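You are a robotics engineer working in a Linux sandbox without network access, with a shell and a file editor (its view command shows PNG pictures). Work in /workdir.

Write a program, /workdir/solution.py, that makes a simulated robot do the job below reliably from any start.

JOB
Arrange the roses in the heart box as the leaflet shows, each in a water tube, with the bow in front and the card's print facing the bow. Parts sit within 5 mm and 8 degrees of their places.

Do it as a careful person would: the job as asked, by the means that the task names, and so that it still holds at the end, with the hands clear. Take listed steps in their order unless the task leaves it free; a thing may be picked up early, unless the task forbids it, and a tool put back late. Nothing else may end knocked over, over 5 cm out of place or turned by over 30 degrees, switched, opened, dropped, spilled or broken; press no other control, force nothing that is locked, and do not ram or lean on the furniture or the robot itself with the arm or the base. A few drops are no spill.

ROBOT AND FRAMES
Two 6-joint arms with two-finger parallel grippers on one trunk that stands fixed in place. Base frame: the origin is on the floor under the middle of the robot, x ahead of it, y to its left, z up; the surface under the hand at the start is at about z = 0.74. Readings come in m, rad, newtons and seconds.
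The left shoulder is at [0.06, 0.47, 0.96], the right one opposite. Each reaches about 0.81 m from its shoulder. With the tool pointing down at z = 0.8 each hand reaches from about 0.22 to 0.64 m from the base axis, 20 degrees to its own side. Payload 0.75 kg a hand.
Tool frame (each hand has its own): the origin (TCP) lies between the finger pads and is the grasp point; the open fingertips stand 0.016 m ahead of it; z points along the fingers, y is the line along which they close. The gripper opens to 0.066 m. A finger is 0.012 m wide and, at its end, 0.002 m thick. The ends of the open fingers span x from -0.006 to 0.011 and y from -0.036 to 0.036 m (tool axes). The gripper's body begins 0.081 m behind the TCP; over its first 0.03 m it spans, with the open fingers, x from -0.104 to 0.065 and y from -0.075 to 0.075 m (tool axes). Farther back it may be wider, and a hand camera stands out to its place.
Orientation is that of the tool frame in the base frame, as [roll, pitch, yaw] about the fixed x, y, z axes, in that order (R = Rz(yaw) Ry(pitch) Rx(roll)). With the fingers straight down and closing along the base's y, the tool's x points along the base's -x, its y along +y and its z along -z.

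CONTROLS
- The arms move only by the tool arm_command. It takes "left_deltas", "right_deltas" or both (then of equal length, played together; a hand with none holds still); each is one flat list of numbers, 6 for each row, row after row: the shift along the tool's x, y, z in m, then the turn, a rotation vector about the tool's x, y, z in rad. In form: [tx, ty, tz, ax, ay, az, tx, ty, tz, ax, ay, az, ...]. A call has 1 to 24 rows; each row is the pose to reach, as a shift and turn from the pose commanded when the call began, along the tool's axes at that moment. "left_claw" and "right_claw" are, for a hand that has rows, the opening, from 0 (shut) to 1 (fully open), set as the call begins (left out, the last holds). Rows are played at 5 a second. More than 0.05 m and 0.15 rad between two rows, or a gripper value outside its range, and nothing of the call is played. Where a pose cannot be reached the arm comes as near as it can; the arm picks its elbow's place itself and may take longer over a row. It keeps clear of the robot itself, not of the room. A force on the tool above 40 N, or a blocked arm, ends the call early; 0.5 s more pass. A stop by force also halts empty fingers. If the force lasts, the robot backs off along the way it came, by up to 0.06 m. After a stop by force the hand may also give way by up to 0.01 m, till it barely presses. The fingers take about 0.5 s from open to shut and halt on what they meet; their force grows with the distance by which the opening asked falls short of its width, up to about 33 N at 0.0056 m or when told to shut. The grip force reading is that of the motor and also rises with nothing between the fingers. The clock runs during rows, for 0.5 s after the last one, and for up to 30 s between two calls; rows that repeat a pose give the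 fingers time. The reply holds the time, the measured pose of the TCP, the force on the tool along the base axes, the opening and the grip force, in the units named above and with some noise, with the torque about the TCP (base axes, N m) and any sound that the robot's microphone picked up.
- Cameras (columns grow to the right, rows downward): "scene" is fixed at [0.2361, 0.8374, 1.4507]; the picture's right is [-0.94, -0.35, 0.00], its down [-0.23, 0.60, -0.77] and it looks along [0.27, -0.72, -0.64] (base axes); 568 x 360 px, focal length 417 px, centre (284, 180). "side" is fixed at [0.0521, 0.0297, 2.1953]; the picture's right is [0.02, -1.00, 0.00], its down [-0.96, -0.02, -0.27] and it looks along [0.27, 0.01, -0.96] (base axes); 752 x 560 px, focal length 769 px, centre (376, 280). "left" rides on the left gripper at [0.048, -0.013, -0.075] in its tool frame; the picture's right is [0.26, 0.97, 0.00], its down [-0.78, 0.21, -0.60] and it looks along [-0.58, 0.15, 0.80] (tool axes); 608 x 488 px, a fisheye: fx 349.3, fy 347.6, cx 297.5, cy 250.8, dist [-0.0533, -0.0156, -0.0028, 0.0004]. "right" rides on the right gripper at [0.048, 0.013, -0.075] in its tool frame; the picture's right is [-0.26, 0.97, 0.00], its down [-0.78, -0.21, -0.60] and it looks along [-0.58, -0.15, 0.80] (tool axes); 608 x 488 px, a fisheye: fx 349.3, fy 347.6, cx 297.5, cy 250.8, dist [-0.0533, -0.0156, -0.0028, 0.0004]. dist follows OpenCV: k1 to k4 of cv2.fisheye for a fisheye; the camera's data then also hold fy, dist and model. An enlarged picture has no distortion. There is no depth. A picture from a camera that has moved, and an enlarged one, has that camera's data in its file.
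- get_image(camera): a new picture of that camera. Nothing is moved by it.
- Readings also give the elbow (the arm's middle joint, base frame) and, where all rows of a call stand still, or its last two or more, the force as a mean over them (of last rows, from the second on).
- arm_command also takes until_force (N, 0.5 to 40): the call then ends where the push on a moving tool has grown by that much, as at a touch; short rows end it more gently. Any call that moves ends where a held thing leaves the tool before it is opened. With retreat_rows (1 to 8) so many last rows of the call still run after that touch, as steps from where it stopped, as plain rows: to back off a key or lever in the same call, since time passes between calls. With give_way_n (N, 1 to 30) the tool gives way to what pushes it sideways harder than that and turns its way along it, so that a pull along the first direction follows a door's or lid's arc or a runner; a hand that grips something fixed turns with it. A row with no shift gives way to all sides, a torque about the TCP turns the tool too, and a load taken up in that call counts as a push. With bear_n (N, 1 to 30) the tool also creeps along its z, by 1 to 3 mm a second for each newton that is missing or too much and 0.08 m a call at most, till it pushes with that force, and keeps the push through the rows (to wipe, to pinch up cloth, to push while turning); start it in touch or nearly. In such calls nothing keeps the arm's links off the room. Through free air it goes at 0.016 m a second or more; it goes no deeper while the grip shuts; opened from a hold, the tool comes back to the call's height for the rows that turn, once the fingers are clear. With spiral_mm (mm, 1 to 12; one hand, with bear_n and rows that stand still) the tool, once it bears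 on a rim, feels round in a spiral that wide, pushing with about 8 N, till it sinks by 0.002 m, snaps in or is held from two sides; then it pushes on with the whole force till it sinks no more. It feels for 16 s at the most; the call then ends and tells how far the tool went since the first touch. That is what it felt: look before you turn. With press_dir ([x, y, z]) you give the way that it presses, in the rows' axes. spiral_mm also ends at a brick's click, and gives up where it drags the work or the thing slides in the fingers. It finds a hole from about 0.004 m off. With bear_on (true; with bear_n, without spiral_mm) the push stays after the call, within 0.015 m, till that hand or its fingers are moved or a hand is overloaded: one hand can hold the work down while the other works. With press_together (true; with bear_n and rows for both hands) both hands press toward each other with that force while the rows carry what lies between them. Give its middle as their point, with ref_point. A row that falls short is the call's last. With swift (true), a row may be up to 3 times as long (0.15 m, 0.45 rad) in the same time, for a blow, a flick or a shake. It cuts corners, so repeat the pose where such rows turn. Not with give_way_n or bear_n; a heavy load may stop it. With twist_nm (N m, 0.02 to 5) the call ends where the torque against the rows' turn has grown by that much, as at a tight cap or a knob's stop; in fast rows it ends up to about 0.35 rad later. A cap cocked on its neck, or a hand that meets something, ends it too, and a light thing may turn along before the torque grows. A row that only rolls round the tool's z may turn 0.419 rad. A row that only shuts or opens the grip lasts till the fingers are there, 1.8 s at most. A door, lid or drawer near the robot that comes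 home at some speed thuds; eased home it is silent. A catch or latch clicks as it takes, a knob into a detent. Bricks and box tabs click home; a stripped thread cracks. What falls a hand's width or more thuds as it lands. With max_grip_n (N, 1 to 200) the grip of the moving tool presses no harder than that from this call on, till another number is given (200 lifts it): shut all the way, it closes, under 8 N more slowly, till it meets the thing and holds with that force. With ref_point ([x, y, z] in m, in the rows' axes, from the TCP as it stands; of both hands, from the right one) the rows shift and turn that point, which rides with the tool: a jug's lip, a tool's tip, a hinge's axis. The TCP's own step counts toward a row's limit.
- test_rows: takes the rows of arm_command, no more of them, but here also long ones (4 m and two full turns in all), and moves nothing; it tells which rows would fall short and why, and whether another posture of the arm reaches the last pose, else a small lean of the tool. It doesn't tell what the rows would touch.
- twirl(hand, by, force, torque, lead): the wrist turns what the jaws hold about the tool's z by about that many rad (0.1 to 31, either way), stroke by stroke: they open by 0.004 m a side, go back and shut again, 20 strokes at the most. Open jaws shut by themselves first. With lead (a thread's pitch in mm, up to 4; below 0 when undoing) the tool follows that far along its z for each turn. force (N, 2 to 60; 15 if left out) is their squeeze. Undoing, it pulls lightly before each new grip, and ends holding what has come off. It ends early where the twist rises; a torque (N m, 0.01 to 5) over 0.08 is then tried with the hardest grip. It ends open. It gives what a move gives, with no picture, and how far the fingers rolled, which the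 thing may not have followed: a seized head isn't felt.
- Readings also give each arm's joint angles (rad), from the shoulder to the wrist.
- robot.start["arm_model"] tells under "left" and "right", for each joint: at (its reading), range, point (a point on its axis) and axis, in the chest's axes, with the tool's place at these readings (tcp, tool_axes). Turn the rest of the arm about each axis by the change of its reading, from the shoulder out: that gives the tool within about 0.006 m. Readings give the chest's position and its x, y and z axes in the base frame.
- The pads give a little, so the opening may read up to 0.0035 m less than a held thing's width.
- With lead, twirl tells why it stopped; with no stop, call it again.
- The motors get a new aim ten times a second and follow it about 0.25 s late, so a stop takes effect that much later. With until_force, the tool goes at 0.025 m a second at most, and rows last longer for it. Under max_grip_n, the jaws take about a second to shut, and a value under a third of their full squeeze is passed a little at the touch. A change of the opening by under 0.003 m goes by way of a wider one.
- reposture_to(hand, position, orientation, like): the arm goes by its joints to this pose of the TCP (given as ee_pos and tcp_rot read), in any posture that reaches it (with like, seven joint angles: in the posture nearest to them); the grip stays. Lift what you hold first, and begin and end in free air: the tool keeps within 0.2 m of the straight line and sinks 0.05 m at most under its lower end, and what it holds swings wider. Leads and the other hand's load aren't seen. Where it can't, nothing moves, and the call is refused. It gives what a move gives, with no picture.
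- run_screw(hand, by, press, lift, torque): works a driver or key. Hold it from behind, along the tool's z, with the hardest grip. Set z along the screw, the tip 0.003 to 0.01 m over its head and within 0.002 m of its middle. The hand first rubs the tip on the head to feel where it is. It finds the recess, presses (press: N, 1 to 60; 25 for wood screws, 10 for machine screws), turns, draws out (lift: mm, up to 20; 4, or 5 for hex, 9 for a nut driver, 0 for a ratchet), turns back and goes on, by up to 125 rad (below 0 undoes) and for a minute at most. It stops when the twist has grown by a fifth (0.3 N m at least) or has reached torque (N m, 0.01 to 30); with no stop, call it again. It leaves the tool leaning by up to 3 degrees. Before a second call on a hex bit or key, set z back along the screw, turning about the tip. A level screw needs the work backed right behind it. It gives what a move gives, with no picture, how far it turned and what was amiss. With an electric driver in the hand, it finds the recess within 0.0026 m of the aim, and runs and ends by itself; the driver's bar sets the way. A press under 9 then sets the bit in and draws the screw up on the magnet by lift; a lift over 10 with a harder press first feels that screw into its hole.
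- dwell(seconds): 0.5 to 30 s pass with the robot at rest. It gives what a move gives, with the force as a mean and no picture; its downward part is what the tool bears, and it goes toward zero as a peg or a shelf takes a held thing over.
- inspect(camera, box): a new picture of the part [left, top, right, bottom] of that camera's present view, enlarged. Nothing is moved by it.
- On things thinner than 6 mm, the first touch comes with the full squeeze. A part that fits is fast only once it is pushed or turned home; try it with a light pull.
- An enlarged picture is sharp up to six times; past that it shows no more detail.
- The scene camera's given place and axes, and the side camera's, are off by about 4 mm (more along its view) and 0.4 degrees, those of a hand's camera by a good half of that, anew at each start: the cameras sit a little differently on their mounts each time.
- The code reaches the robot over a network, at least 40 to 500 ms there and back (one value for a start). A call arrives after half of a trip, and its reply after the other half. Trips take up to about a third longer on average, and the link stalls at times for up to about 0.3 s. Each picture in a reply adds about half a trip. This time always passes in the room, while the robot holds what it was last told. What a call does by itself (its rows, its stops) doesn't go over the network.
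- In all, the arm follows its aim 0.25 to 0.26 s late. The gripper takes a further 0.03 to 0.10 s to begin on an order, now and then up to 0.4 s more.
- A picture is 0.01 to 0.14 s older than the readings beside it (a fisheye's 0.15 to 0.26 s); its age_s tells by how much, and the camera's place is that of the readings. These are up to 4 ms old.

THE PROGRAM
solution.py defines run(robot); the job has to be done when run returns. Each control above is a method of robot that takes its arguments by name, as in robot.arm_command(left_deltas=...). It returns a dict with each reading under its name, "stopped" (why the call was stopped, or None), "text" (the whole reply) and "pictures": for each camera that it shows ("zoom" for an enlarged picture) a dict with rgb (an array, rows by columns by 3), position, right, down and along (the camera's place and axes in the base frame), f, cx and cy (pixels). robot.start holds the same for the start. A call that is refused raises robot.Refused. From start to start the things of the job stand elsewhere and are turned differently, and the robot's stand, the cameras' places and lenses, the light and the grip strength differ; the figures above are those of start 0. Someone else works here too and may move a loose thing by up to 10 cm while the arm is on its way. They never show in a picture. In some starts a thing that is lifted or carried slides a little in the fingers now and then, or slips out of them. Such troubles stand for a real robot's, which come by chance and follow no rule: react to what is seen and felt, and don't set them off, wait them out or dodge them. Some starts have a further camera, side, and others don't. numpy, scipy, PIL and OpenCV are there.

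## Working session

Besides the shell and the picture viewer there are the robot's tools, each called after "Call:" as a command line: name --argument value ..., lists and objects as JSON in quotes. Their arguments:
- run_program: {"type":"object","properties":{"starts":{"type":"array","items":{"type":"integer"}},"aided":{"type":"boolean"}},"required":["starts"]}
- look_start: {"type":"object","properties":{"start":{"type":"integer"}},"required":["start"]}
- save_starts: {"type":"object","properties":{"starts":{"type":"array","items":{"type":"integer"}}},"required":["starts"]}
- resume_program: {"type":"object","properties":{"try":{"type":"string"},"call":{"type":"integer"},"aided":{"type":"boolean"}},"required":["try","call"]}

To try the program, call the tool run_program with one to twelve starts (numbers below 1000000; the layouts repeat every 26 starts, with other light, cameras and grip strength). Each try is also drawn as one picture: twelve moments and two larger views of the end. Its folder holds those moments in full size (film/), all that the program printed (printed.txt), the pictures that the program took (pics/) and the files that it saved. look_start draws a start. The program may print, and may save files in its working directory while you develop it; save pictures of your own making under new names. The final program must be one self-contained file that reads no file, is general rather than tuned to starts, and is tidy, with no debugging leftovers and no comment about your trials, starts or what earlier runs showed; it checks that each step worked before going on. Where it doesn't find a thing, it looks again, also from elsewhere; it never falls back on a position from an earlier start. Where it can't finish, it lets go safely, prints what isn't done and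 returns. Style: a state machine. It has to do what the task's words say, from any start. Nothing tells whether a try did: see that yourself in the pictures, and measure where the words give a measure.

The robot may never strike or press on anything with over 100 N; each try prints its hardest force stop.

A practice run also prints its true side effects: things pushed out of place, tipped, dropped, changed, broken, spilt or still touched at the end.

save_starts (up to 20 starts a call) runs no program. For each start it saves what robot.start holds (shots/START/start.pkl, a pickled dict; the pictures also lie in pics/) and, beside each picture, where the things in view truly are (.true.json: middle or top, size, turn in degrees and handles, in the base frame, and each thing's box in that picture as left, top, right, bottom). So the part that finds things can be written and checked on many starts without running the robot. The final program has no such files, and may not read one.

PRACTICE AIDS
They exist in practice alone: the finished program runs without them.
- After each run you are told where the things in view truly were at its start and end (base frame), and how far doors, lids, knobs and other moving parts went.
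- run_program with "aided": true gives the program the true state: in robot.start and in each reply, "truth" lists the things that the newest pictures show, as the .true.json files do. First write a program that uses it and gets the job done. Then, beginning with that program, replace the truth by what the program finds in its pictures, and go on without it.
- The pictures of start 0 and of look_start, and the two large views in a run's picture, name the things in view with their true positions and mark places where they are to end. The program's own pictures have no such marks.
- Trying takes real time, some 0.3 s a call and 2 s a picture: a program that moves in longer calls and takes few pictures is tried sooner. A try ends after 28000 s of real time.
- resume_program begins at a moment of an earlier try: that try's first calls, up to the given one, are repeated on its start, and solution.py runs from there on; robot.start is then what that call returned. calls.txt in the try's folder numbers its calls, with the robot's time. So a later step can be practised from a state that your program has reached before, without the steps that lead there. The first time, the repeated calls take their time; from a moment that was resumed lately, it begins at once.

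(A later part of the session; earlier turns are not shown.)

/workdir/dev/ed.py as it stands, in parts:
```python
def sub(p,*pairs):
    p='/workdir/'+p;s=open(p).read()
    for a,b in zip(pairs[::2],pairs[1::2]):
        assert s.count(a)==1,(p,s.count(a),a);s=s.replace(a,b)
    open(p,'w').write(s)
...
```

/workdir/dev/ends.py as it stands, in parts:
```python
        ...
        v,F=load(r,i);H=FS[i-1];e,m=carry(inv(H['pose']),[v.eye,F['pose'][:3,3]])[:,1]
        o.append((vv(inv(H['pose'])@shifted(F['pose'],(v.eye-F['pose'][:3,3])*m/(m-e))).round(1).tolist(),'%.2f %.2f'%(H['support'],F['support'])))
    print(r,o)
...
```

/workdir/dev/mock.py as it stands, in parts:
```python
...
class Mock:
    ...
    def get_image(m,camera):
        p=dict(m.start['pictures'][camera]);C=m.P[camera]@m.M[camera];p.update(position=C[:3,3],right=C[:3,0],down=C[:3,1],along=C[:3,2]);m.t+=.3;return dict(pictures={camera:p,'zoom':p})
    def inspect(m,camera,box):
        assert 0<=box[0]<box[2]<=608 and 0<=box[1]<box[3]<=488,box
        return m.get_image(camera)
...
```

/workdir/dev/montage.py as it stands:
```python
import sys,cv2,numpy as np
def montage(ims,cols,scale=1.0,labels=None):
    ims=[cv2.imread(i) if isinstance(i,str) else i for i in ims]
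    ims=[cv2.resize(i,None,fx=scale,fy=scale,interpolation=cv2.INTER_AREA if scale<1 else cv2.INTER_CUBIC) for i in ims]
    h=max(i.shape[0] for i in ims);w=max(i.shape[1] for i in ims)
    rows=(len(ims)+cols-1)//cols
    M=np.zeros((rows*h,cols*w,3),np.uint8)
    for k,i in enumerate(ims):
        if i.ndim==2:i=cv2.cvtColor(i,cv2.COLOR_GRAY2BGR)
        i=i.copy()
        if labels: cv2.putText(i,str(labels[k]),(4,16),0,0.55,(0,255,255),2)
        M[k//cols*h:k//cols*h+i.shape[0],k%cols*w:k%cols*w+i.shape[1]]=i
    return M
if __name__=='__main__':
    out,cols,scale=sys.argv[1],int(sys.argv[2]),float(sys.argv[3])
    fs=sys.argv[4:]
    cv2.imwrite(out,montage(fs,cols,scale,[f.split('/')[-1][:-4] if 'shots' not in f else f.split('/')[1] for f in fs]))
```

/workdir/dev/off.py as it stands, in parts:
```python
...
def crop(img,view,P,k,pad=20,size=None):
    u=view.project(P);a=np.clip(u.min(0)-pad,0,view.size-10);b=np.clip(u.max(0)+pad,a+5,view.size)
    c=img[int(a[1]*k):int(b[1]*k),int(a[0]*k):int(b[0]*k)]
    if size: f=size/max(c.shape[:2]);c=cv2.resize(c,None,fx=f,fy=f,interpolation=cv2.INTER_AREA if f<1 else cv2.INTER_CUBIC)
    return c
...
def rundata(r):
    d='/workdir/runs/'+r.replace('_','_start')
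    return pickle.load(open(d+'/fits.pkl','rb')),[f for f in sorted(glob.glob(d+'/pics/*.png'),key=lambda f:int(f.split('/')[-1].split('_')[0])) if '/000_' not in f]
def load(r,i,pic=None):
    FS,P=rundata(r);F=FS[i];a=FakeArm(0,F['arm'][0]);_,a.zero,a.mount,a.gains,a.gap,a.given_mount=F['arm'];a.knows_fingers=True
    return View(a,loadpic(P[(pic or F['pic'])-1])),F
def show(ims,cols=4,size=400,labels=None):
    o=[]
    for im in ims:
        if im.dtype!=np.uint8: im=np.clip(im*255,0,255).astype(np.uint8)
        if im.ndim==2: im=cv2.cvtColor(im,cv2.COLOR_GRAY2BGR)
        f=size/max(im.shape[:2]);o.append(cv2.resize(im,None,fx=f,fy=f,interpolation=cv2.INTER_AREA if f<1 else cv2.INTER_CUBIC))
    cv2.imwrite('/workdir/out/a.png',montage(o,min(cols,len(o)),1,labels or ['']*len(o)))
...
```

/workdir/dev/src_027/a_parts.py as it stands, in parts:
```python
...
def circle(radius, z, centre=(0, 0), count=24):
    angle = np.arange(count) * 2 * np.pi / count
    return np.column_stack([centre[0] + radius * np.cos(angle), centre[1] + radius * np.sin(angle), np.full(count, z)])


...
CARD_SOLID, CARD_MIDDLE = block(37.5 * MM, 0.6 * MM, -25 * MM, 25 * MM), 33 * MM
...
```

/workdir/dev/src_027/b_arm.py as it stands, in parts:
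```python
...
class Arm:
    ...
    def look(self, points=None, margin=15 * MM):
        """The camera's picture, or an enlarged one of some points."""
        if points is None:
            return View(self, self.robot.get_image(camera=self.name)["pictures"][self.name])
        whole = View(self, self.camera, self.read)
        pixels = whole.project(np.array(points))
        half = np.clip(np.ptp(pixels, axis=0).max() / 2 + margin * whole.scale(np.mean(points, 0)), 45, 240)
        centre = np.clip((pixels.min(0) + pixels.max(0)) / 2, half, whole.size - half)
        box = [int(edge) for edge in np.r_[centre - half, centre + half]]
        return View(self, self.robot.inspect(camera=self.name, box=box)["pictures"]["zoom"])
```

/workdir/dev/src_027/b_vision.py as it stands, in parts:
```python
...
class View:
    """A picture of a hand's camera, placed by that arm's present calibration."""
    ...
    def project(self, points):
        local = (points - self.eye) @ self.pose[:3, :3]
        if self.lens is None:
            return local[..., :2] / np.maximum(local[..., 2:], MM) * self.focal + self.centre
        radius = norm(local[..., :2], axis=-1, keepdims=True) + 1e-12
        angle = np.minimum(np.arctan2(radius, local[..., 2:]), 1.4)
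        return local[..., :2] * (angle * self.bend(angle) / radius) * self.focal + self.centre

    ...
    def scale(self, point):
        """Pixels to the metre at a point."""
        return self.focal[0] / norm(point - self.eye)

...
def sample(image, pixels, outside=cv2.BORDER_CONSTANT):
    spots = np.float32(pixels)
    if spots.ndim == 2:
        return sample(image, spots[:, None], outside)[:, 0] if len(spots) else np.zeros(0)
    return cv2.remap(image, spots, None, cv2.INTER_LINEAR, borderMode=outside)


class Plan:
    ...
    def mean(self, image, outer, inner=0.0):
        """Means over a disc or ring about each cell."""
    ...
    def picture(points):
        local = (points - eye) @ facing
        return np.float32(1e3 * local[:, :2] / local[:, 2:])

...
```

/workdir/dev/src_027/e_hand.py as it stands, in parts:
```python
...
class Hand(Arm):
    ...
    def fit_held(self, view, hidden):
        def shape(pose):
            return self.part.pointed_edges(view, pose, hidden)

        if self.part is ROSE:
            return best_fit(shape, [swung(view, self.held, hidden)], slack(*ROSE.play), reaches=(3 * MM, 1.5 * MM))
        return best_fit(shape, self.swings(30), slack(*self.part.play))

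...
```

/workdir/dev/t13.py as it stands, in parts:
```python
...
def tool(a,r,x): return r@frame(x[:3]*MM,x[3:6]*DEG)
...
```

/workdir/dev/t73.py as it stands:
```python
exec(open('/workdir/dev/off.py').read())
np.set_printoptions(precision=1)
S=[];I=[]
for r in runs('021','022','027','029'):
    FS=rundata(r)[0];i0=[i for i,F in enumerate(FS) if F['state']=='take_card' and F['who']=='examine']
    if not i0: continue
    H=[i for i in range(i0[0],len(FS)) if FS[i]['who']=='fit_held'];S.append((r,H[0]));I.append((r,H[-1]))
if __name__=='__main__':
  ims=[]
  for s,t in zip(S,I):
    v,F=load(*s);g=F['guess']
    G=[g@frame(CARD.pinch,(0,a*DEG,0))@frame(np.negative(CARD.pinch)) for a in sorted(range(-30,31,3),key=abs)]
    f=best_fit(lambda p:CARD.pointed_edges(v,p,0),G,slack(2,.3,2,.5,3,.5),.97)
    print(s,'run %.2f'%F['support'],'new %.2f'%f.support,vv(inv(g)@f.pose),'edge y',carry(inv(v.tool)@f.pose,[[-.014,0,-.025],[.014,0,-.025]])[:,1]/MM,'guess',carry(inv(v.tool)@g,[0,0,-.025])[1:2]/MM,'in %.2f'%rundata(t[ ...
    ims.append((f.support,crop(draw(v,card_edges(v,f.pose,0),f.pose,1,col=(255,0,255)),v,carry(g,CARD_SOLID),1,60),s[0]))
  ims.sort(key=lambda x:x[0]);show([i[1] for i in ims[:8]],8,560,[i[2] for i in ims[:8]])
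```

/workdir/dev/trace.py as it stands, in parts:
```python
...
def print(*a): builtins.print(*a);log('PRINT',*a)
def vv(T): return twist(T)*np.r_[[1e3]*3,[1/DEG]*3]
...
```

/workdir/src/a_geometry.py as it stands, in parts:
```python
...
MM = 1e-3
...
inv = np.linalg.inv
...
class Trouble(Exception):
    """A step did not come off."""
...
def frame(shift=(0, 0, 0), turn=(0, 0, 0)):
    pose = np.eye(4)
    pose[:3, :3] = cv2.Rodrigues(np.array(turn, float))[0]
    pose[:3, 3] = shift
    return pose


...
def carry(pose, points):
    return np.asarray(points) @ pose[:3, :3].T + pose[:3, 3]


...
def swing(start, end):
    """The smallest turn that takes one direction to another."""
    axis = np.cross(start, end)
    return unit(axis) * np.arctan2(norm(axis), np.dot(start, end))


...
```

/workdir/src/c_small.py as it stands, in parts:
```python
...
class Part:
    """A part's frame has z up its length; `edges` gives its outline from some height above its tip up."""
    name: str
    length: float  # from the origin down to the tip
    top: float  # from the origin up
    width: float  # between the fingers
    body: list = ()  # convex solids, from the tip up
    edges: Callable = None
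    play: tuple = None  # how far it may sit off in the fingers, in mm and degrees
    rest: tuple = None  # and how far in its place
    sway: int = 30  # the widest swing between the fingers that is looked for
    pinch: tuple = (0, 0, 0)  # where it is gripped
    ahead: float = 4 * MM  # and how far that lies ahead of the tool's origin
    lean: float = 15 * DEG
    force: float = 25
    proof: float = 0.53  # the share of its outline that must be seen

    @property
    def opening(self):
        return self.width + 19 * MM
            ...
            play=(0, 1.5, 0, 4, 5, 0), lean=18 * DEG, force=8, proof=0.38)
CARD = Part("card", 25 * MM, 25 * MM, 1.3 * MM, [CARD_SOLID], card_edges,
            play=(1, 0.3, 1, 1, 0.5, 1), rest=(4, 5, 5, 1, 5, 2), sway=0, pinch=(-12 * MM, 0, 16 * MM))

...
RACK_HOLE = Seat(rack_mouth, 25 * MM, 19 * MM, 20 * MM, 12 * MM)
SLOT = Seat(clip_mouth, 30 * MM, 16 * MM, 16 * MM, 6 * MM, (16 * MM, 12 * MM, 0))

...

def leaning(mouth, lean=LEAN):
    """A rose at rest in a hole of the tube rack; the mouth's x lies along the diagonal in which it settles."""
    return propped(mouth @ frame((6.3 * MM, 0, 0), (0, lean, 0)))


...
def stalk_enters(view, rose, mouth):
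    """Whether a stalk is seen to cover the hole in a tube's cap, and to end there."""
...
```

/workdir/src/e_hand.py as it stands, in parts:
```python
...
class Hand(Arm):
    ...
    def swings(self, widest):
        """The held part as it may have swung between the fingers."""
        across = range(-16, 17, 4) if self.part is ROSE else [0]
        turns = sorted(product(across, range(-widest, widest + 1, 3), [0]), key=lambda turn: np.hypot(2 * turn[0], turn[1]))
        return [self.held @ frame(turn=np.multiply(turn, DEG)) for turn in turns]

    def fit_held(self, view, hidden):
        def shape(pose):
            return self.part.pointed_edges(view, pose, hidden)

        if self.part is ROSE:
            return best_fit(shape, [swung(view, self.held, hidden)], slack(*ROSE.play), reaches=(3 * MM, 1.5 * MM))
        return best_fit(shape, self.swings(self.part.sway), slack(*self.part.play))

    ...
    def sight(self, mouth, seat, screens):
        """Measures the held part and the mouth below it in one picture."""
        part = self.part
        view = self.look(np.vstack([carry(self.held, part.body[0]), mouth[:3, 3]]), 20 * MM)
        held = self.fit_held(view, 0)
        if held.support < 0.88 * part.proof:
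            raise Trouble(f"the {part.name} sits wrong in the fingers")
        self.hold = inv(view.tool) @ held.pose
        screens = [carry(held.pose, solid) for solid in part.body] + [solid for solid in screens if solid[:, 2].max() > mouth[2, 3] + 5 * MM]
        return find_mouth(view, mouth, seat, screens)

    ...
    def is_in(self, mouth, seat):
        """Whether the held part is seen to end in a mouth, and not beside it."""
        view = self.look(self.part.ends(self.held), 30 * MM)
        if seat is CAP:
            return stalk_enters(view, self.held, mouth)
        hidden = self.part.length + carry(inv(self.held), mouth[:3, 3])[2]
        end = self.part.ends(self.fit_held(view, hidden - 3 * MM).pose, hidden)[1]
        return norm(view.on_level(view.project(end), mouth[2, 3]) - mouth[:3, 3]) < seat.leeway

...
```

```bash
cd /workdir; cat dev/off.py | head -70; cat > dev/t74.py <<'E'
exec(open('/workdir/dev/t73.py').read().split("if __name")[0])
ims=[];names=[]
for s,t in zip(S,I):
    v0,F0=load(*s);h=inv(v0.tool)@F0['guess'];h[1,3]=0
    v,F=load(*t);card=v.tool@h;FS=rundata(t[0])[0];mouth=FS[t[1]-1]['pose']
    m=carry(inv(card),mouth[:3,3])*[1,0,1]
    pr=[];im=np.ascontiguousarray(v.raw.copy());n=[]
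    for y in range(-11,1):
        px=v.project(carry(card,m+np.array([[x,y,0] for x in range(-12,13)])*MM))
        px=px[sample(v.clear,px)>0.9];n.append(len(px))
        pr.append(np.median(sample(v.yellow,px)) if len(px) else -1)
        if y in(-3,-9):
            for p in px: cv2.circle(im,tuple(int(a) for a in p),1,(0,0,255) if y==-3 else (255,0,0),-1)
    print(t[0].ljust(8),' '.join('%3d'%(100*p) for p in pr),n[2],n[8])
    ims.append(crop(im,v,carry(card,m+np.array([[-20,-15,0],[20,15,0]])*MM),1,30));names.append(t[0])
show(ims,8,230,names)
E
python3 dev/t74.py
```

```text
import json,glob,pickle,sys,os
sys.path.insert(0,'/workdir/dev')
from montage import montage
for _f in sorted(glob.glob('/workdir/src/*.py')): exec(compile(open(_f).read(),_f,'exec'))
np.set_printoptions(suppress=True,linewidth=170,precision=2)
def loadpic(f):
    d=json.load(open(f[:-4]+'.json'));d['rgb']=cv2.imread(f)[:,:,::-1].copy();return d
def readpose(r,h): return frame(r[h+'_ee_pos'],Rotation.from_euler('xyz',r[h+'_tcp_rot']).as_rotvec())
import types
def FakeArm(start,name):
    a=Arm(types.SimpleNamespace(start=pickle.load(open(f'/workdir/shots/{start%26}/start.pkl','rb'))),name);a.gap=.066;return a
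def draw(view,edges,pose,k=2,img=None,col=(0,255,255),gamma=.7):
    if img is None: img=cv2.resize((255*(view.raw[:,:,::-1]/255)**gamma).astype(np.uint8),None,fx=k,fy=k,interpolation=cv2.INTER_CUBIC)
    for e in edges:
        if hasattr(e,'points') and e.view is not view: continue
        P=e.points if hasattr(e,'points') else e
        for u in view.project(carry(pose,P)):
            if abs(u).max()<5e3: cv2.circle(img,tuple(int(x) for x in ((u+.5)*k-.5)*8),8 if k>1 else 6,col,-1,cv2.LINE_AA,3)
    return img
def crop(img,view,P,k,pad=20,size=None):
    u=view.project(P);a=np.clip(u.min(0)-pad,0,view.size-10);b=np.clip(u.max(0)+pad,a+5,view.size)
    c=img[int(a[1]*k):int(b[1]*k),int(a[0]*k):int(b[0]*k)]
    if size: f=size/max(c.shape[:2]);c=cv2.resize(c,None,fx=f,fy=f,interpolation=cv2.INTER_AREA if f<1 else cv2.INTER_CUBIC)
    return c
def vv(T): return twist(T)*np.r_[[1e3]*3,[1/DEG]*3]
def dataset(start,run='008'):
    d=f'/workdir/runs/{run}_start{start}';tags=json.load(open(d+'/tags.json'));fs=[f for f in sorted(glob.glob(d+'/pics/*.png')) if '/000_' not in f]
    return [(t,f.split('_')[-1][:-4],f) for t,f in zip(tags,fs)],json.load(open(d+'/truth.json'))
S8=(0,2,8,10,11,12,16,19)
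def calarm(s,n):
    a=FakeArm(s,n);a.zero,a.mount,a.gains=pickle.load(open('/workdir/out/cal2.pkl','rb'))[s][n];a.knows_fingers=True;return a
def truthposes(tr):
    tu=np.array([t['centre'] for t in tr if 'water' in t['name']]);K=(tu[3]+tu[4])/2
    H=lambda t:flat(*t['centre'][:2],(t['yaw']+90)*DEG)@frame((.0365,0,0))
    return dict(tubes=flat(*K[:2],heading(tu[3]-tu[0])+np.pi/2),box=H(tr[0]),insert=H(tr[1]))
def ls(build,x0,reach,n=3):
    x=np.array(x0,float)
    for it in range(n):
        ms=[]
        for e,pose in build(x):
            u=e.view.project(carry(pose,e.points));keep=np.all((u>3)&(u<e.view.size-4),1)&(sample(e.view.clear,u)>.9)
            e2,f,w=match_edges(e,pose,reach/(it+1),True);ms.append((keep,e2.normals,f,w))
        r=least_squares(lambda y:np.concatenate([np.sum((e.view.project(carry(p,e.points[k]))-f)*N,1)*w for (e,p),(k,N,f,w) in zip(build(y),ms)]+[(y-x0)*.1]),x,loss='cauchy',f_scale=.5,max_nfev=12);x=r.x
    return x
import functools
@functools.lru_cache(None)
def rundata(r):
    d='/workdir/runs/'+r.replace('_','_start')
    return pickle.load(open(d+'/fits.pkl','rb')),[f for f in sorted(glob.glob(d+'/pics/*.png'),key=lambda f:int(f.split('/')[-1].split('_')[0])) if '/000_' not in f]
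def load(r,i,pic=None):
    FS,P=rundata(r);F=FS[i];a=FakeArm(0,F['arm'][0]);_,a.zero,a.mount,a.gains,a.gap,a.given_mount=F['arm'];a.knows_fingers=True
    return View(a,loadpic(P[(pic or F['pic'])-1])),F
def show(ims,cols=4,size=400,labels=None):
    o=[]
    for im in ims:
        if im.dtype!=np.uint8: im=np.clip(im*255,0,255).astype(np.uint8)
        if im.ndim==2: im=cv2.cvtColor(im,cv2.COLOR_GRAY2BGR)
        f=size/max(im.shape[:2]);o.append(cv2.resize(im,None,fx=f,fy=f,interpolation=cv2.INTER_AREA if f<1 else cv2.INTER_CUBIC))
    cv2.imwrite('/workdir/out/a.png',montage(o,min(cols,len(o)),1,labels or ['']*len(o)))
def rectify(v,pose,ys,zs,k=5,grid=10):
    Y,Z=np.meshgrid(np.arange(ys[1],ys[0],-1/k),np.arange(zs[1],zs[0],-1/k));im=sample(v.raw,v.project(carry(pose,np.dstack([0*Y,Y,Z])*MM)))[:,:,::-1].copy()
    for y in range(-200,200,grid):
        for z in range(-200,200,grid): cv2.circle(im,(int((ys[1]-y)*k),int((zs[1]-z)*k)),2 if y and z%50 else 3,(255,0,255),-1)
    return im
def loadcal(r,i,pic=None):
    "with the run's final calibration"
    v,F=load(r,i,pic);A=[G['arm'] for G in rundata(r)[0] if G['arm'][0]==F['arm'][0]][-1];v.arm.zero=A[1];return v.again(),F
def runs(*names): return [d.split('/')[-2].replace('start','') for a in names for d in sorted(glob.glob(f'/workdir/runs/{a}_*/fits.pkl'))]
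021_212  -15 -15 -15 -16 -15 -17  47  62  50  23  19   8 16 10
021_214  -21 -20 -19 -15 -15  45  66  69  64  36  15   5 17 12
021_215  -26 -25 -24 -24 -23   4  75  75  58  20  21   6 25 17
021_216  -16 -16 -17 -16 -15 -14  26  67  54  23  20   9 21 15
021_217    8   4   2  -6  -9 -11  32  66  61  34  19   0 13 9
021_218    0   1  10  12   9   0  39  51  60  36  23   8 17 13
021_219   11  10   0 -13 -12  -7  48  71  51  27  17   6 14 10
021_220  -27 -24 -25 -25 -25  -1  72  73  59  21  22   5 25 18
021_221  -23 -22 -20 -23 -22  -2   3  77  56  27  19   7 25 25
022_222  -16 -11 -10 -14 -18  24  66  69  49  24  15   0 18 11
022_223  -23 -21 -21 -23 -25 -20  55  64  52  17  15   7 25 21
022_224  -24 -23 -24 -22 -18 -15  38  67  54  30  19   6 25 19
022_225  -27 -30 -26 -24 -25 -25 -14  69  70  38  18  12 25 25
022_226  -12 -12  -9  -5  -2   2   9  49  62  35  25   4 14 9
022_227  -23 -22 -20 -20 -22 -22  26  63  39  20  16   6 25 25
022_228  -24 -23 -19 -22 -23 -12  61  70  41  19  14   7 25 25
022_239  -25 -26 -27 -26 -24 -19  39  69  40  17  14   8 25 22
022_242   13  11  10   9  11   5  38  67  54  29  28   0 11 6
022_246  -25 -27 -25 -22 -22  40  75  68  28  13  10   5 19 11
027_11    14  17  16  17  19  22  37  51  38  26   0   0 25 25
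027_209   -7 -10 -16 -20 -23 -12  69  67  67  24  13   8 15 8
027_250  -10  -5  -5 -12 -15 -12  54  56  66  37  22   5 19 14
027_251  -28 -27 -24 -23 -25 -22  49  75  73  46  25  16 25 25
027_252  -12 -12 -11 -14 -15  56  71  73  47  25   9   3 14 8
027_253   32  32  35  39  41  43  54  57  30  19   6   0 25 25
027_254  -30 -28 -27 -25 -27 -27  28  67  56  17  14   7 25 25
027_255  -17  -6 -10  -8  -9  18  52  68  50  32  16   5 20 15
027_256  -20 -20 -21 -16 -12 -14 -13  54  62  33  20  10 23 18
027_257  -22 -20 -19 -20 -22 -12  62  71  54  22  15   7 25 18
029_258  -26 -25 -20 -21 -21 -13  48  63  40  19  14   7 25 25
029_259    5 -12 -16 -17 -16   1  61  66  61  28  19   5 13 8
029_260  -27 -27 -26 -26 -26 -21  55  67  44  17  14   8 25 25
029_262   -8  -7   0   3   6   7  28  34  64  30  18   7 18 13
029_263  -11 -10 -13 -16 -18 -19  19  54  68  28  17   5 25 22
029_265   26  69  70  78  68  69  81  83  71  48  15   6 25 25
029_268  -10 -11  -9 -16 -16 -15  62  61  62  31  19   6 19 14
029_270  -18 -14  -9  -4   0  14  62  65  59  36  26   4 19 14
029_271    6   7   6  -6  -6  -5  46  42  68  30  18   7 14 8
029_272  -28 -29 -29 -28 -28 -20  51  67  55  16  12   6 25 25
```

View /workdir/out/a.png

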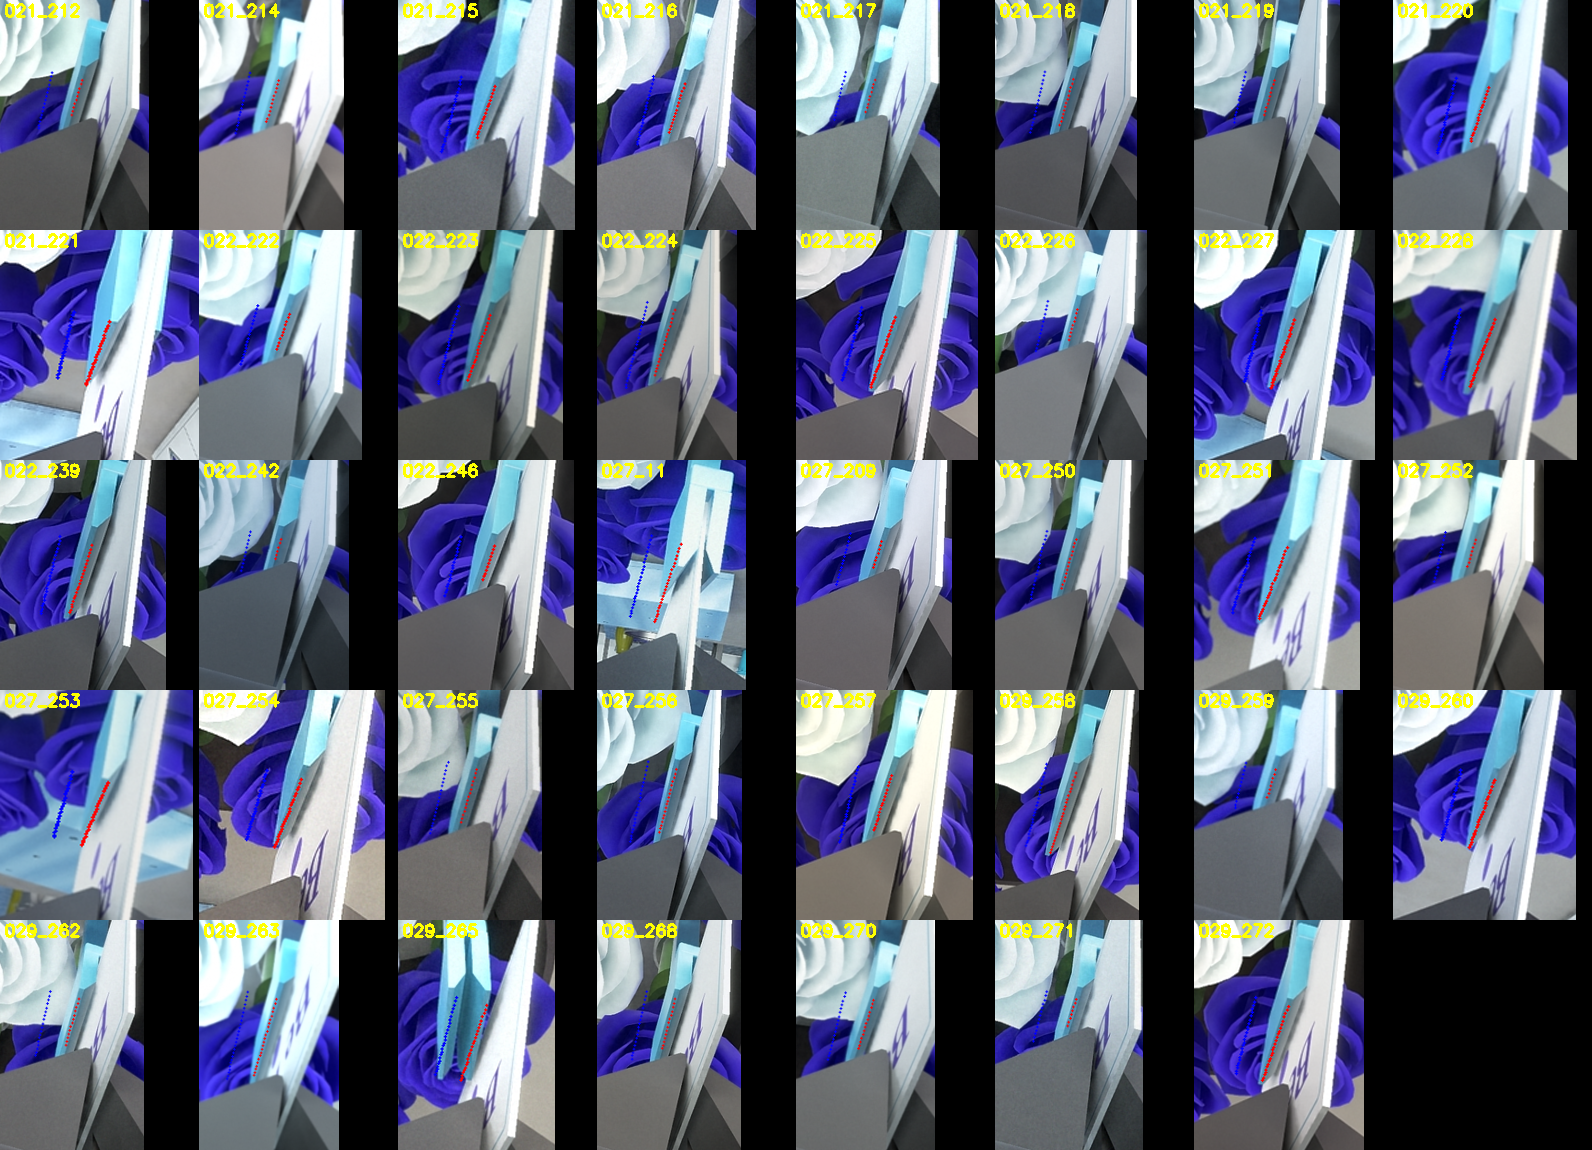

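```bash
cd /workdir; cp -r src dev/src_029; cat > /tmp/e.py <<'E'
exec(open('/workdir/dev/ed.py').read())
sub('src/c_small.py',
'''    sway: int = 30  # the widest swing between the fingers that is looked for
''','',
'''CARD = Part("card", 25 * MM, 25 * MM, 1.3 * MM, [CARD_SOLID], card_edges,
            play=(1, 0.3, 1, 1, 0.5, 1), rest=(4, 5, 5, 1, 5, 2), sway=0, pinch=(-12 * MM, 0, 16 * MM))''',
'''CARD = Part("card", 25 * MM, 25 * MM, 1.3 * MM, [CARD_SOLID], card_edges, rest=(4, 5, 5, 1, 5, 2), pinch=(-12 * MM, 0, 16 * MM))''',
'16 * MM, 16 * MM, 6 * MM, (16','16 * MM, 16 * MM, None, (16',
'''def leaning(mouth''','''def card_enters(view, card, mouth):
    """Whether just one of the clip's jaws is seen in front of a held card."""
    middle = carry(inv(card), mouth[:3, 3]) * [1, 0, 1]

    def gold(before, share):
        pixels = view.project(carry(card, middle + np.linspace([-12, -before, 0], [12, -before, 0], 25) * MM))
        pixels = pixels[sample(view.clear, pixels) > 0.9]
        return np.quantile(sample(view.yellow, pixels), share) if len(pixels) else 0

    return max(gold(before, 0.5) for before in (3, 4, 5)) > max(0.3, 1.6 * gold(8.5, 0.25))


def leaning(mouth''')
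sub('src/e_hand.py',
'self.swings(self.part.sway)','self.swings(30)',
'''        """Measures the held part and the mouth below it in one picture."""''',
'''        """Measures the mouth below the held part, and in the same picture that part; a card lies flat between the fingers."""''',
'''        held = self.fit_held(view, 0)
        if held.support < 0.88 * part.proof:
            raise Trouble(f"the {part.name} sits wrong in the fingers")
        self.hold = inv(view.tool) @ held.pose
        screens = [carry(held.pose, solid)''',
'''        if part is not CARD:
            held = self.fit_held(view, 0)
            if held.support < 0.88 * part.proof:
                raise Trouble(f"the {part.name} sits wrong in the fingers")
            self.hold = inv(view.tool) @ held.pose
        screens = [carry(self.held, solid)''',
'''            return stalk_enters(view, self.held, mouth)
''','''            return stalk_enters(view, self.held, mouth)
        if seat is SLOT:
            return card_enters(view, self.held, mouth)
''')
sub('src/b_arm.py',
'''        """The camera's picture, or an enlarged one of some points."""
        if points is None:
            return View(self, self.robot.get_image(camera=self.name)["pictures"][self.name])
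        whole = View(self, self.camera, self.read)
        pixels = whole.project(np.array(points))
        half = np.clip(np.ptp(pixels, axis=0).max() / 2 + margin * whole.scale(np.mean(points, 0)), 45, 240)
        centre = np.clip((pixels.min(0) + pixels.max(0)) / 2, half, whole.size - half)
        box = [int(edge) for edge in np.r_[centre - half, centre + half]]
        return View(self, self.robot.inspect(camera=self.name, box=box)["pictures"]["zoom"])''',
'''        """The camera's picture, or an enlarged one of some points; its place tells where the arm has come to rest."""
        if points is None:
            view = View(self, self.robot.get_image(camera=self.name)["pictures"][self.name])
        else:
            view = View(self, self.robot.inspect(camera=self.name, box=self.window(points, margin))["pictures"]["zoom"])
        self.read = view.read
        return view

    def window(self, points, margin):
        """A square of the camera's picture about some points."""
        whole = View(self, self.camera, self.read)
        pixels = whole.project(np.array(points))
        half = np.clip(np.ptp(pixels, axis=0).max() / 2 + margin * whole.scale(np.mean(points, 0)), 45, 240)
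        centre = np.clip((pixels.min(0) + pixels.max(0)) / 2, half, whole.size - half)
        return [int(edge) for edge in np.r_[centre - half, centre + half]]''')
E
python3 /tmp/e.py; cat > dev/t75.py <<'E'
exec(open('/workdir/dev/t73.py').read().split("if __name")[0])
for s,t in zip(S,I):
    v0,F0=load(*s);h=inv(v0.tool)@F0['guess'];h[1,3]=0
    v,F=load(*t);card=v.tool@h;FS=rundata(t[0])[0];mouth=FS[t[1]-1]['pose']
    view=v;middle = carry(inv(card), mouth[:3, 3]) * [1, 0, 1]
    def gold(before, share):
        pixels = view.project(carry(card, middle + np.linspace([-12, -before, 0], [12, -before, 0], 25) * MM))
        pixels = pixels[sample(view.clear, pixels) > 0.9]
        return np.quantile(sample(view.yellow, pixels), share) if len(pixels) else 0
    print(t[0],card_enters(v,card,mouth),'%.2f %.2f'%(max(gold(b,.5) for b in (3,4,5)),gold(8.5,.25)),'normal in tool',vv(frame(turn=swing(np.array([0,1.,0])*np.sign(h[1,1]),h[:3,1])))[3:],'mouth y %.1f'%(carry(inv(card), mouth[:3, 3])[1]/MM),end=' | ' if S.index(s)%2==0 else '\n')
E
python3 dev/t75.py; cat dev/mock.py | head -80; cat dev/trace.py
```

```text
021_212 True 0.62 -0.21 normal in tool [-0.3  0.   0.4] mouth y 1.1 | 021_214 True 0.69 -0.21 normal in tool [0. 0. 0.] mouth y -0.6
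021_215 True 0.75 -0.28 normal in tool [-0.1  0.   0.1] mouth y -0.1 | 021_216 True 0.67 -0.21 normal in tool [0.5 0.  0. ] mouth y -1.0
021_217 True 0.67 -0.16 normal in tool [-0.4  0.  -0. ] mouth y 0.9 | 021_218 True 0.61 -0.06 normal in tool [-0.1  0.   0. ] mouth y 0.3
021_219 True 0.71 -0.14 normal in tool [0.1 0.  0.1] mouth y -1.1 | 021_220 True 0.74 -0.28 normal in tool [-0.1  0.   0.1] mouth y -0.4
021_221 True 0.78 -0.25 normal in tool [-0.6  0.  -0.1] mouth y -0.4 | 022_222 True 0.69 -0.18 normal in tool [-0.2  0.   0.2] mouth y 0.0
022_223 True 0.64 -0.30 normal in tool [-0.4  0.   0.1] mouth y 0.3 | 022_224 True 0.68 -0.26 normal in tool [-0.3  0.   0.2] mouth y -0.1
022_225 True 0.71 -0.27 normal in tool [ 0.1  0.  -0.1] mouth y -1.2 | 022_226 True 0.62 -0.13 normal in tool [-0.1  0.   0.1] mouth y -0.6
022_227 True 0.63 -0.25 normal in tool [-0.   0.  -0.2] mouth y -0.5 | 022_228 True 0.71 -0.25 normal in tool [-0.2  0.   0.3] mouth y -0.5
022_239 True 0.70 -0.30 normal in tool [-0.   0.   0.2] mouth y -0.0 | 022_242 True 0.68 0.08 normal in tool [-0.  0. -0.] mouth y 0.4
022_246 True 0.75 -0.27 normal in tool [-0.6  0.   0. ] mouth y -2.2 | 027_11 True 0.52 0.14 normal in tool [-0.2  0.  -0. ] mouth y -1.3
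027_209 True 0.70 -0.21 normal in tool [-0.3  0.   0.4] mouth y 1.3 | 027_250 True 0.67 -0.16 normal in tool [ 0.   0.  -0.1] mouth y 0.3
027_251 True 0.76 -0.26 normal in tool [-0.2  0.   0. ] mouth y -0.7 | 027_252 True 0.74 -0.21 normal in tool [0.  0.  0.2] mouth y -0.7
027_253 True 0.57 -0.18 normal in tool [ 0.3  0.  -0.1] mouth y -0.4 | 027_254 True 0.67 -0.32 normal in tool [-0.2  0.   0.2] mouth y 0.8
027_255 True 0.69 -0.21 normal in tool [ 0.5  0.  -0.3] mouth y -0.1 | 027_256 True 0.62 -0.21 normal in tool [-0.  0. -0.] mouth y 0.7
027_257 True 0.71 -0.23 normal in tool [-0.3  0.  -0.1] mouth y 0.1 | 029_258 True 0.64 -0.27 normal in tool [-0.3  0.   0.3] mouth y 0.5
029_259 True 0.66 -0.18 normal in tool [-0.3  0.   0.1] mouth y 0.3 | 029_260 True 0.68 -0.29 normal in tool [0.  0.  0.1] mouth y -1.0
029_262 True 0.64 -0.09 normal in tool [-0.1  0.  -0.1] mouth y -0.6 | 029_263 True 0.68 -0.20 normal in tool [-0.1  0.  -0.1] mouth y 0.4
029_265 False 0.83 0.67 normal in tool [-0.1  0.  -0.1] mouth y -4.3 | 029_268 True 0.63 -0.23 normal in tool [-0.1  0.  -0.2] mouth y -0.9
029_270 True 0.66 -0.17 normal in tool [-0.   0.   0.1] mouth y 0.5 | 029_271 True 0.68 -0.13 normal in tool [-0.1  0.  -0.2] mouth y 0.8
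029_272 True 0.68 -0.31 normal in tool [0.  0.  0.1] mouth y -0.6 | """mock.py [starts] : kinematic dry run; prints limit violations per state"""
exec(open('/workdir/dev/off.py').read())
import collections,time
np.set_printoptions(precision=2)
CARDS=[(207,127,0),(200,132,-30),(210,140,0),(200,132,30),(185,132,0),(205,114,0),(222,138,-40),(200,132,0),(202,130,10),(208,110,-10),(215,115,-15),(218,138,-10),(206,130,-20),(203,124,20),(187,136,-35),(204,121,-5),(207,120,0),(231,124,30),(198,126,10),(194,139,-35),(209,135,-10),(193,125,-25),(198,132,0),(207,131,-20),(210,135,15),(207,130,-15)]
def layout(s):
    T=json.load(open(f'/workdir/shots/{s}/pics/000_scene.true.json'))['things']
    for c in('side','left','right'):
        f=f'/workdir/shots/{s}/pics/000_{c}.true.json'
        if os.path.exists(f): T+=[t for t in json.load(open(f))['things'] if not any(o['centre']==t['centre'] for o in T)]
    H=lambda n:next(flat(*t['centre'][:2],(t['yaw']+90)*DEG)@frame((.0365,0,0)) for t in T if t['name']==n)
    W=dict(box=H('heart box'),insert=H('tube insert'));b=carry(W['box'],(-.0365,0,0))
    tu=[t for t in T if 'water' in t['name']];yaw=(tu[0]['yaw']+90)*DEG;loc=carry(inv(flat(0,0,yaw)),[t['centre'] for t in tu])
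    W['tubes']=W['tube rack']=level(flat(0,0,yaw)@frame((loc.min(0)+loc.max(0))/2))
    pk=np.array(sorted(t['centre'][:2] for t in T if 'pink' in t['name']));W['rose rack']=flat(*pk[0],heading(pk[1]-pk[0])+np.arctan(.5))@frame((.08,-.08,0))
    W['pick block']=flat(b[0]-.2,b[1]+.22,(s%3-1)*20*DEG);c=CARDS[s];W['card block']=flat(b[0]+.2-.003*c[1],b[1]+.42-.003*c[0],(c[2]-90)*DEG);W['bare block']=W['card block'];W['roses']=list(carry(W['rose rack'],ROSE_HOLES[:8])[:,:2])
    return W
class Mock:
    class Refused(Exception): pass
    def __init__(m,s):
        m.start=pickle.load(open(f'/workdir/shots/{s}/start.pkl','rb'));m.P={h:readpose(m.start,h) for h in('left','right')};m.gap=dict(left=.066,right=.066);m.t=0;m.bad=collections.defaultdict(dict)
        m.M={h:inv(m.P[h])@camera_pose(m.start['pictures'][h]) for h in m.P}
    def reply(m):
        r=dict(stopped=None,text='',time=m.t)
        for h,P in m.P.items(): r.update({h+'_ee_pos':P[:3,3],h+'_tcp_rot':Rotation.from_matrix(P[:3,:3]).as_euler('xyz'),h+'_finger_gap':m.gap[h]})
        return r
    def flag(m,k,v):
        if v>0: d=m.bad[STATE[0]];d[k]=round(max(d.get(k,0),float(v)),3)
    def arm_command(m,**k):
        for h in m.P:
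            if h+'_deltas' not in k: continue
            a=getattr(m.job,h);P0=m.P[h];q0=a.joints(P0)
            for r in np.reshape(k[h+'_deltas'],(-1,6)):
                P=m.P[h]=P0@frame(r[:3],r[3:]);q=a.joints(P);m.t+=.2;n=h[0]
                m.flag(n+'reach',norm(a.wrist(P))-.596);m.flag(n+'q4lo',.35-q[4]);m.flag(n+'q4hi',q[4]-2.15);m.flag(n+'q5',abs(q[5])-2.95);m.flag(n+'q1',q[1]-1.21);m.flag(n+'jump',abs(q-q0).max()-.35);q0=q
                body=carry(P,np.array([[x,y,z] for x,w in((-.104,.023),(-.04,.075),(.04,.075),(.065,.03)) for y in(-w,w) for z in(-.081,-.111)]))
                m.flag(n+'low',.81-body[:,2].min())
            m.t+=.7
            if h+'_claw' in k:
                g=k[h+'_claw']*.066;f=sys._getframe()
                while f and f.f_code.co_name!='close_on': f=f.f_back
                m.gap[h]=f.f_locals['part'].width if f and g==0 else g
        return m.reply()
    def reposture_to(m,hand,position,orientation,like): m.P[hand]=frame(position,Rotation.from_euler('xyz',orientation).as_rotvec());return m.reply()
    def dwell(m,seconds): return m.reply()
    def get_image(m,camera):
        p=dict(m.start['pictures'][camera]);C=m.P[camera]@m.M[camera];p.update(position=C[:3,3],right=C[:3,0],down=C[:3,1],along=C[:3,2]);m.t+=.3;return dict(pictures={camera:p,'zoom':p})
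    def inspect(m,camera,box):
        assert 0<=box[0]<box[2]<=608 and 0<=box[1]<box[3]<=488,box
        return m.get_image(camera)
STATE=[None];IMS=[]
for _n in('colour','light','green','gold','rosy','warm','yellow','leafy'): setattr(View,_n,np.zeros((488,608),'f4'))
def fit_shape(shape,guess,*a,**k):
    E=shape(guess);n=sum(len(match_edges(e._replace(image=View.light),guess,.002,True)[2]) for e in E);tot=sum(len(e.points) for e in E)
    f=sys._getframe(1)
    if f.f_code.co_name=='best_fit': f=f.f_back
    if os.environ.get('DRAW') and os.environ['DRAW'] in STATE[0]+' '+f.f_code.co_name:
        v=E[-1].view;im=np.dstack([v.clear*120+60]*3).astype('u1')
        for e in E:
            if e.view is v:
                for p in v.project(carry(guess,e.points)): cv2.circle(im,tuple(int(x) for x in p),1,(0,0,255),-1)
        cv2.putText(im,'%s %d/%d'%(f.f_code.co_name,n,tot),(10,30),0,.8,(0,255,0),2);IMS.append(im)
    f.f_code.co_name!='recheck' and M.flag('few '+f.f_code.co_name,max(22,.2*tot)-n);return Fit(guess,1,99,0)
def best_fit(shape,guesses,*a,**k): return fit_shape(shape,list(guesses)[0])
def recognise(view,name,*a,**k): return Fit(M.job.at['box'] if name=='box' and 'box' in M.job.at else W[name],1,99,0)
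def learn_camera(a,v): a.knows_fingers=True
def learn_joints(*a): return np.zeros(3)
def tints(view,pts):
    d=norm(np.array(W['roses']+[(9,9)])-pts.mean(0)[:2],axis=1);return collections.defaultdict(lambda:d.min()<.03)
def stalk_enters(*a): return True
def swung(view,rose,h): return rose
def shows_rose(view,rose,colour,hid):
    d=norm(np.array(W['roses']+[(9,9)])-rose[:2,3],axis=1);M.flag('footout',.7-np.mean(sample(view.clear,view.project(carry(rose,patch(.007,hid-ROSE.length))))))
    if d.min()<.03: W['roses'].pop(d.argmin())
    return True
def shows_print(*a): return True
Arm.lags=lambda s,q:np.zeros((2,6))
if os.path.exists('/workdir/dev/mock_more.py'): exec(open('/workdir/dev/mock_more.py').read())
for s in map(int,sys.argv[1:] or range(26)):
    W=layout(s);M=Mock(s);job=M.job=Job(M);st=job.survey;t0=time.time()

# ---- dev instrumentation (appended for practice runs only)
import builtins,json,traceback,pickle,sys,time
np.set_printoptions(suppress=True,linewidth=200,precision=1)
_f=open('log.txt','w');_S=dict(t=0,pic=0,truth=None,call=0);_FITS=[]
def log(*a): builtins.print(*a,file=_f,flush=True)
def print(*a): builtins.print(*a);log('PRINT',*a)
def vv(T): return twist(T)*np.r_[[1e3]*3,[1/DEG]*3]
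def err(a,T): return np.r_[(a.pose-T)[:3,3]*1e3,twist(a.pose@inv(T))[3:]/DEG].round(1)
class _Robot:
    def __init__(s,r): s.r=r;s.start=r.start;s.Refused=r.Refused;s.seen={}
    def __getattr__(s,k):
        def f(**kw):
            o=getattr(s.r,k)(**kw);_S['t']=o.get('time',_S['t']);_S['call']+=1
            for p in (o.get('pictures') or {}).values(): _S['pic']+=1;p['n']=_S['pic']
            if o.get('stopped'): log('  STOPPED call',_S['call'],o['stopped'][:120])
            for l in o.get('text','').split('\n'):
                if k in('arm_command','reposture_to') and l.strip() and not l.startswith(('left_','right_','time','chest')) and 'joints allow' not in l: log('  TEXT',_S['t'],l[:200])
            if o.get('truth'): _S['truth']=o['truth']
            return o
        return f
_fit=fit_shape
def fit_shape(shape,guess,*a,**k):
    F=_fit(shape,guess,*a,**k);E=shape(F.pose);v=E[0].view;fr=sys._getframe(1)
    while fr.f_code.co_name.startswith('<'): fr=fr.f_back
    who=fr.f_code.co_name
    if who in('learn_camera','best_fit') or (who=='recognise' and F.support<.45): return F
    return _rec(F,E,guess,who+' '+str(fr.f_locals.get('name','')))
def _rec(F,E,guess,who):
    v=E[0].view
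    _FITS.append(dict(who=who,pic=v.picture.get('n'),px=np.vstack([v.project(carry(F.pose,e.points)) for e in E if e.view is v]).astype('f4'),support=F.support,guess=guess,pose=F.pose,arm=(v.arm.name,v.arm.zero,v.arm.mount,v.arm.gains,v.gap,v.arm.given_mount),state=_S.get('state')))
    log('    fit#%d'%(len(_FITS)-1),who,'sup %.2f n %d'%(F.support,F.count),vv(inv(guess)@F.pose));return F
if 'best_fit' in globals():
    _best=best_fit
    def best_fit(shape,guesses,*a,**k):
        guesses=list(guesses);F=_best(shape,guesses,*a,**k);return _rec(F,shape(F.pose),guesses[0],sys._getframe(1).f_code.co_name)
_bc=shows_rose
def shows_rose(view,P,col,hid):
    c=_bc(view,P,col,hid)
    _rec(Fit(P,tints(view,carry(P,patch(.018,.007)))[col],100*sum(tints(view,carry(P,patch(.007,hid-ROSE.length))).values()),0),[Edges(view,0,circle(.025,.005),0)],P,'bloom %s'%col)
    return c
def _wrap(cls,name,after):
    f=getattr(cls,name)
    def g(s,*a,**k):
        r=f(s,*a,**k);after(s,r,*a,**k);return r
    g.__name__=name;setattr(cls,name,g)
_wrap(Arm,'move',lambda s,r,*T,**k:(k.get('free',True) is False or norm(err(s,T[-1])[:3])>4) and log('    move',s.name,sys._getframe(3).f_code.co_name,err(s,T[-1]),'gap %.1f'%(s.gap*1e3)))
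_wrap(Arm,'settle',lambda s,r,T,*a,**k:log('    settle',err(s,T)))
_wrap(Arm,'grip',lambda s,r,g,*a,**k:g==0 and log('    grip %.1f'%(s.gap*1e3)))
_wrap(Hand,'is_in',lambda s,r,*a:r or log('    NOT IN'))
_J=[]
_wrap(Arm,'play',lambda s,r,P,**k:_J.append((s.name,_S['t'],np.array([s.joints(p) for p in P[-3:]]),s.joints(s.read),getattr(getattr(s,'part',0),'name',None),sys._getframe(2).f_locals.get('free'),r)))
_lj=learn_joints
def learn_joints(arms,S):
    m=_lj(arms,S);log('  zero',[a.zero/DEG for a in arms],'rms',np.sqrt((m**2).mean(0)),len(S));return m
import io
_ST={}
class _P(pickle.Pickler):
    def persistent_id(s,o):
        if isinstance(o,_Robot): return 'robot'
        if isinstance(o,View): return 'view'
        if isinstance(o,Step): return 'step:'+o.name
        if isinstance(o,np.ndarray) and o.shape==(488,608,3): return 'rgb'
        if isinstance(o,(Part,type,type(log))):
            for k,v in globals().items():
                if v is o: return k
def _dump(o):
    b=io.BytesIO();_P(b).dump({k:(('hand',vars(v)) if isinstance(v,Hand) else v) for k,v in vars(o).items()});return b.getvalue()
_init=Job.__init__
def _restore(job,robot,b):
    global Hand
    H=Hand;Hand=lambda *a:None;_init(job,robot);Hand=H;steps={s.name:s for s in job.steps}
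    class U(pickle.Unpickler):
        def persistent_load(s,k): return robot if k=='robot' else None if k=='view' else steps[k[5:]] if k[:5]=='step:' else np.zeros((488,608,3),'u1') if k=='rgb' else globals()[k]
    for k,v in U(io.BytesIO(b)).load().items():
        if type(v) is tuple and v and type(v[0]) is str and v[0]=='hand': h=Hand.__new__(Hand);vars(h).update(v[1]);v=h
        if k!="lent": setattr(job,k,v)
    job.glimpse=job.right.look()
def _state(name):
    f=getattr(Job,name)
    def g(s):
        _S['state']=name;log('STATE',name,s.steps[0].name if s.steps else '','t=%.0f'%_S['t'],'call',_S['call'],'cpu %.0f'%time.process_time(),'MB',__import__('resource').getrusage(0).ru_maxrss>>10)
        _ST[_S['call']]=name,_dump(s);pickle.dump(_ST,open('states.pkl','wb'))
        try: r=f(s)
        except Trouble as t: log('  TROUBLE',t);raise
        finally: pickle.dump(_FITS,open('fits.pkl','wb'));pickle.dump(_J,open('joints.pkl','wb'))
        return HOOK(s,name,r)
    g.__name__=name;setattr(Job,name,g)
def HOOK(job,name,r): return r
for _n in list(vars(Job)):
    if _n in('survey','find_card','give_up') or _n.split('_')[0] in('take','set','lend','check','recover','lay','pass','rescue','review'): _state(_n)
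def truthlog(robot,*w,cam='scene'):
    for t in robot.get_image(camera=cam).get('truth') or []:
        if any(k in t['name'] for k in w): log('  TRUTH',t['name'],t['centre'],t['yaw'],t['tilt'],t['foot_top_z'])
_run=run
def run(robot):
    try: _run(_Robot(robot));log('END t=%.0f'%_S['t'])
    except Exception: log('CRASH',traceback.format_exc()[-700:])
    pickle.dump(_FITS,open('fits.pkl','wb'))
_bch=box_change
def box_change(*a):
    c=_bch(*a);log('    change %.3f pic %d'%(c,_S['pic']));return c
_wrap(Job,'plan_relay',lambda s,r,g:log('    relay',vv(inv(s.at['tube rack'])@r[0]),round(r[1]/DEG),vv(g.hold)))
```

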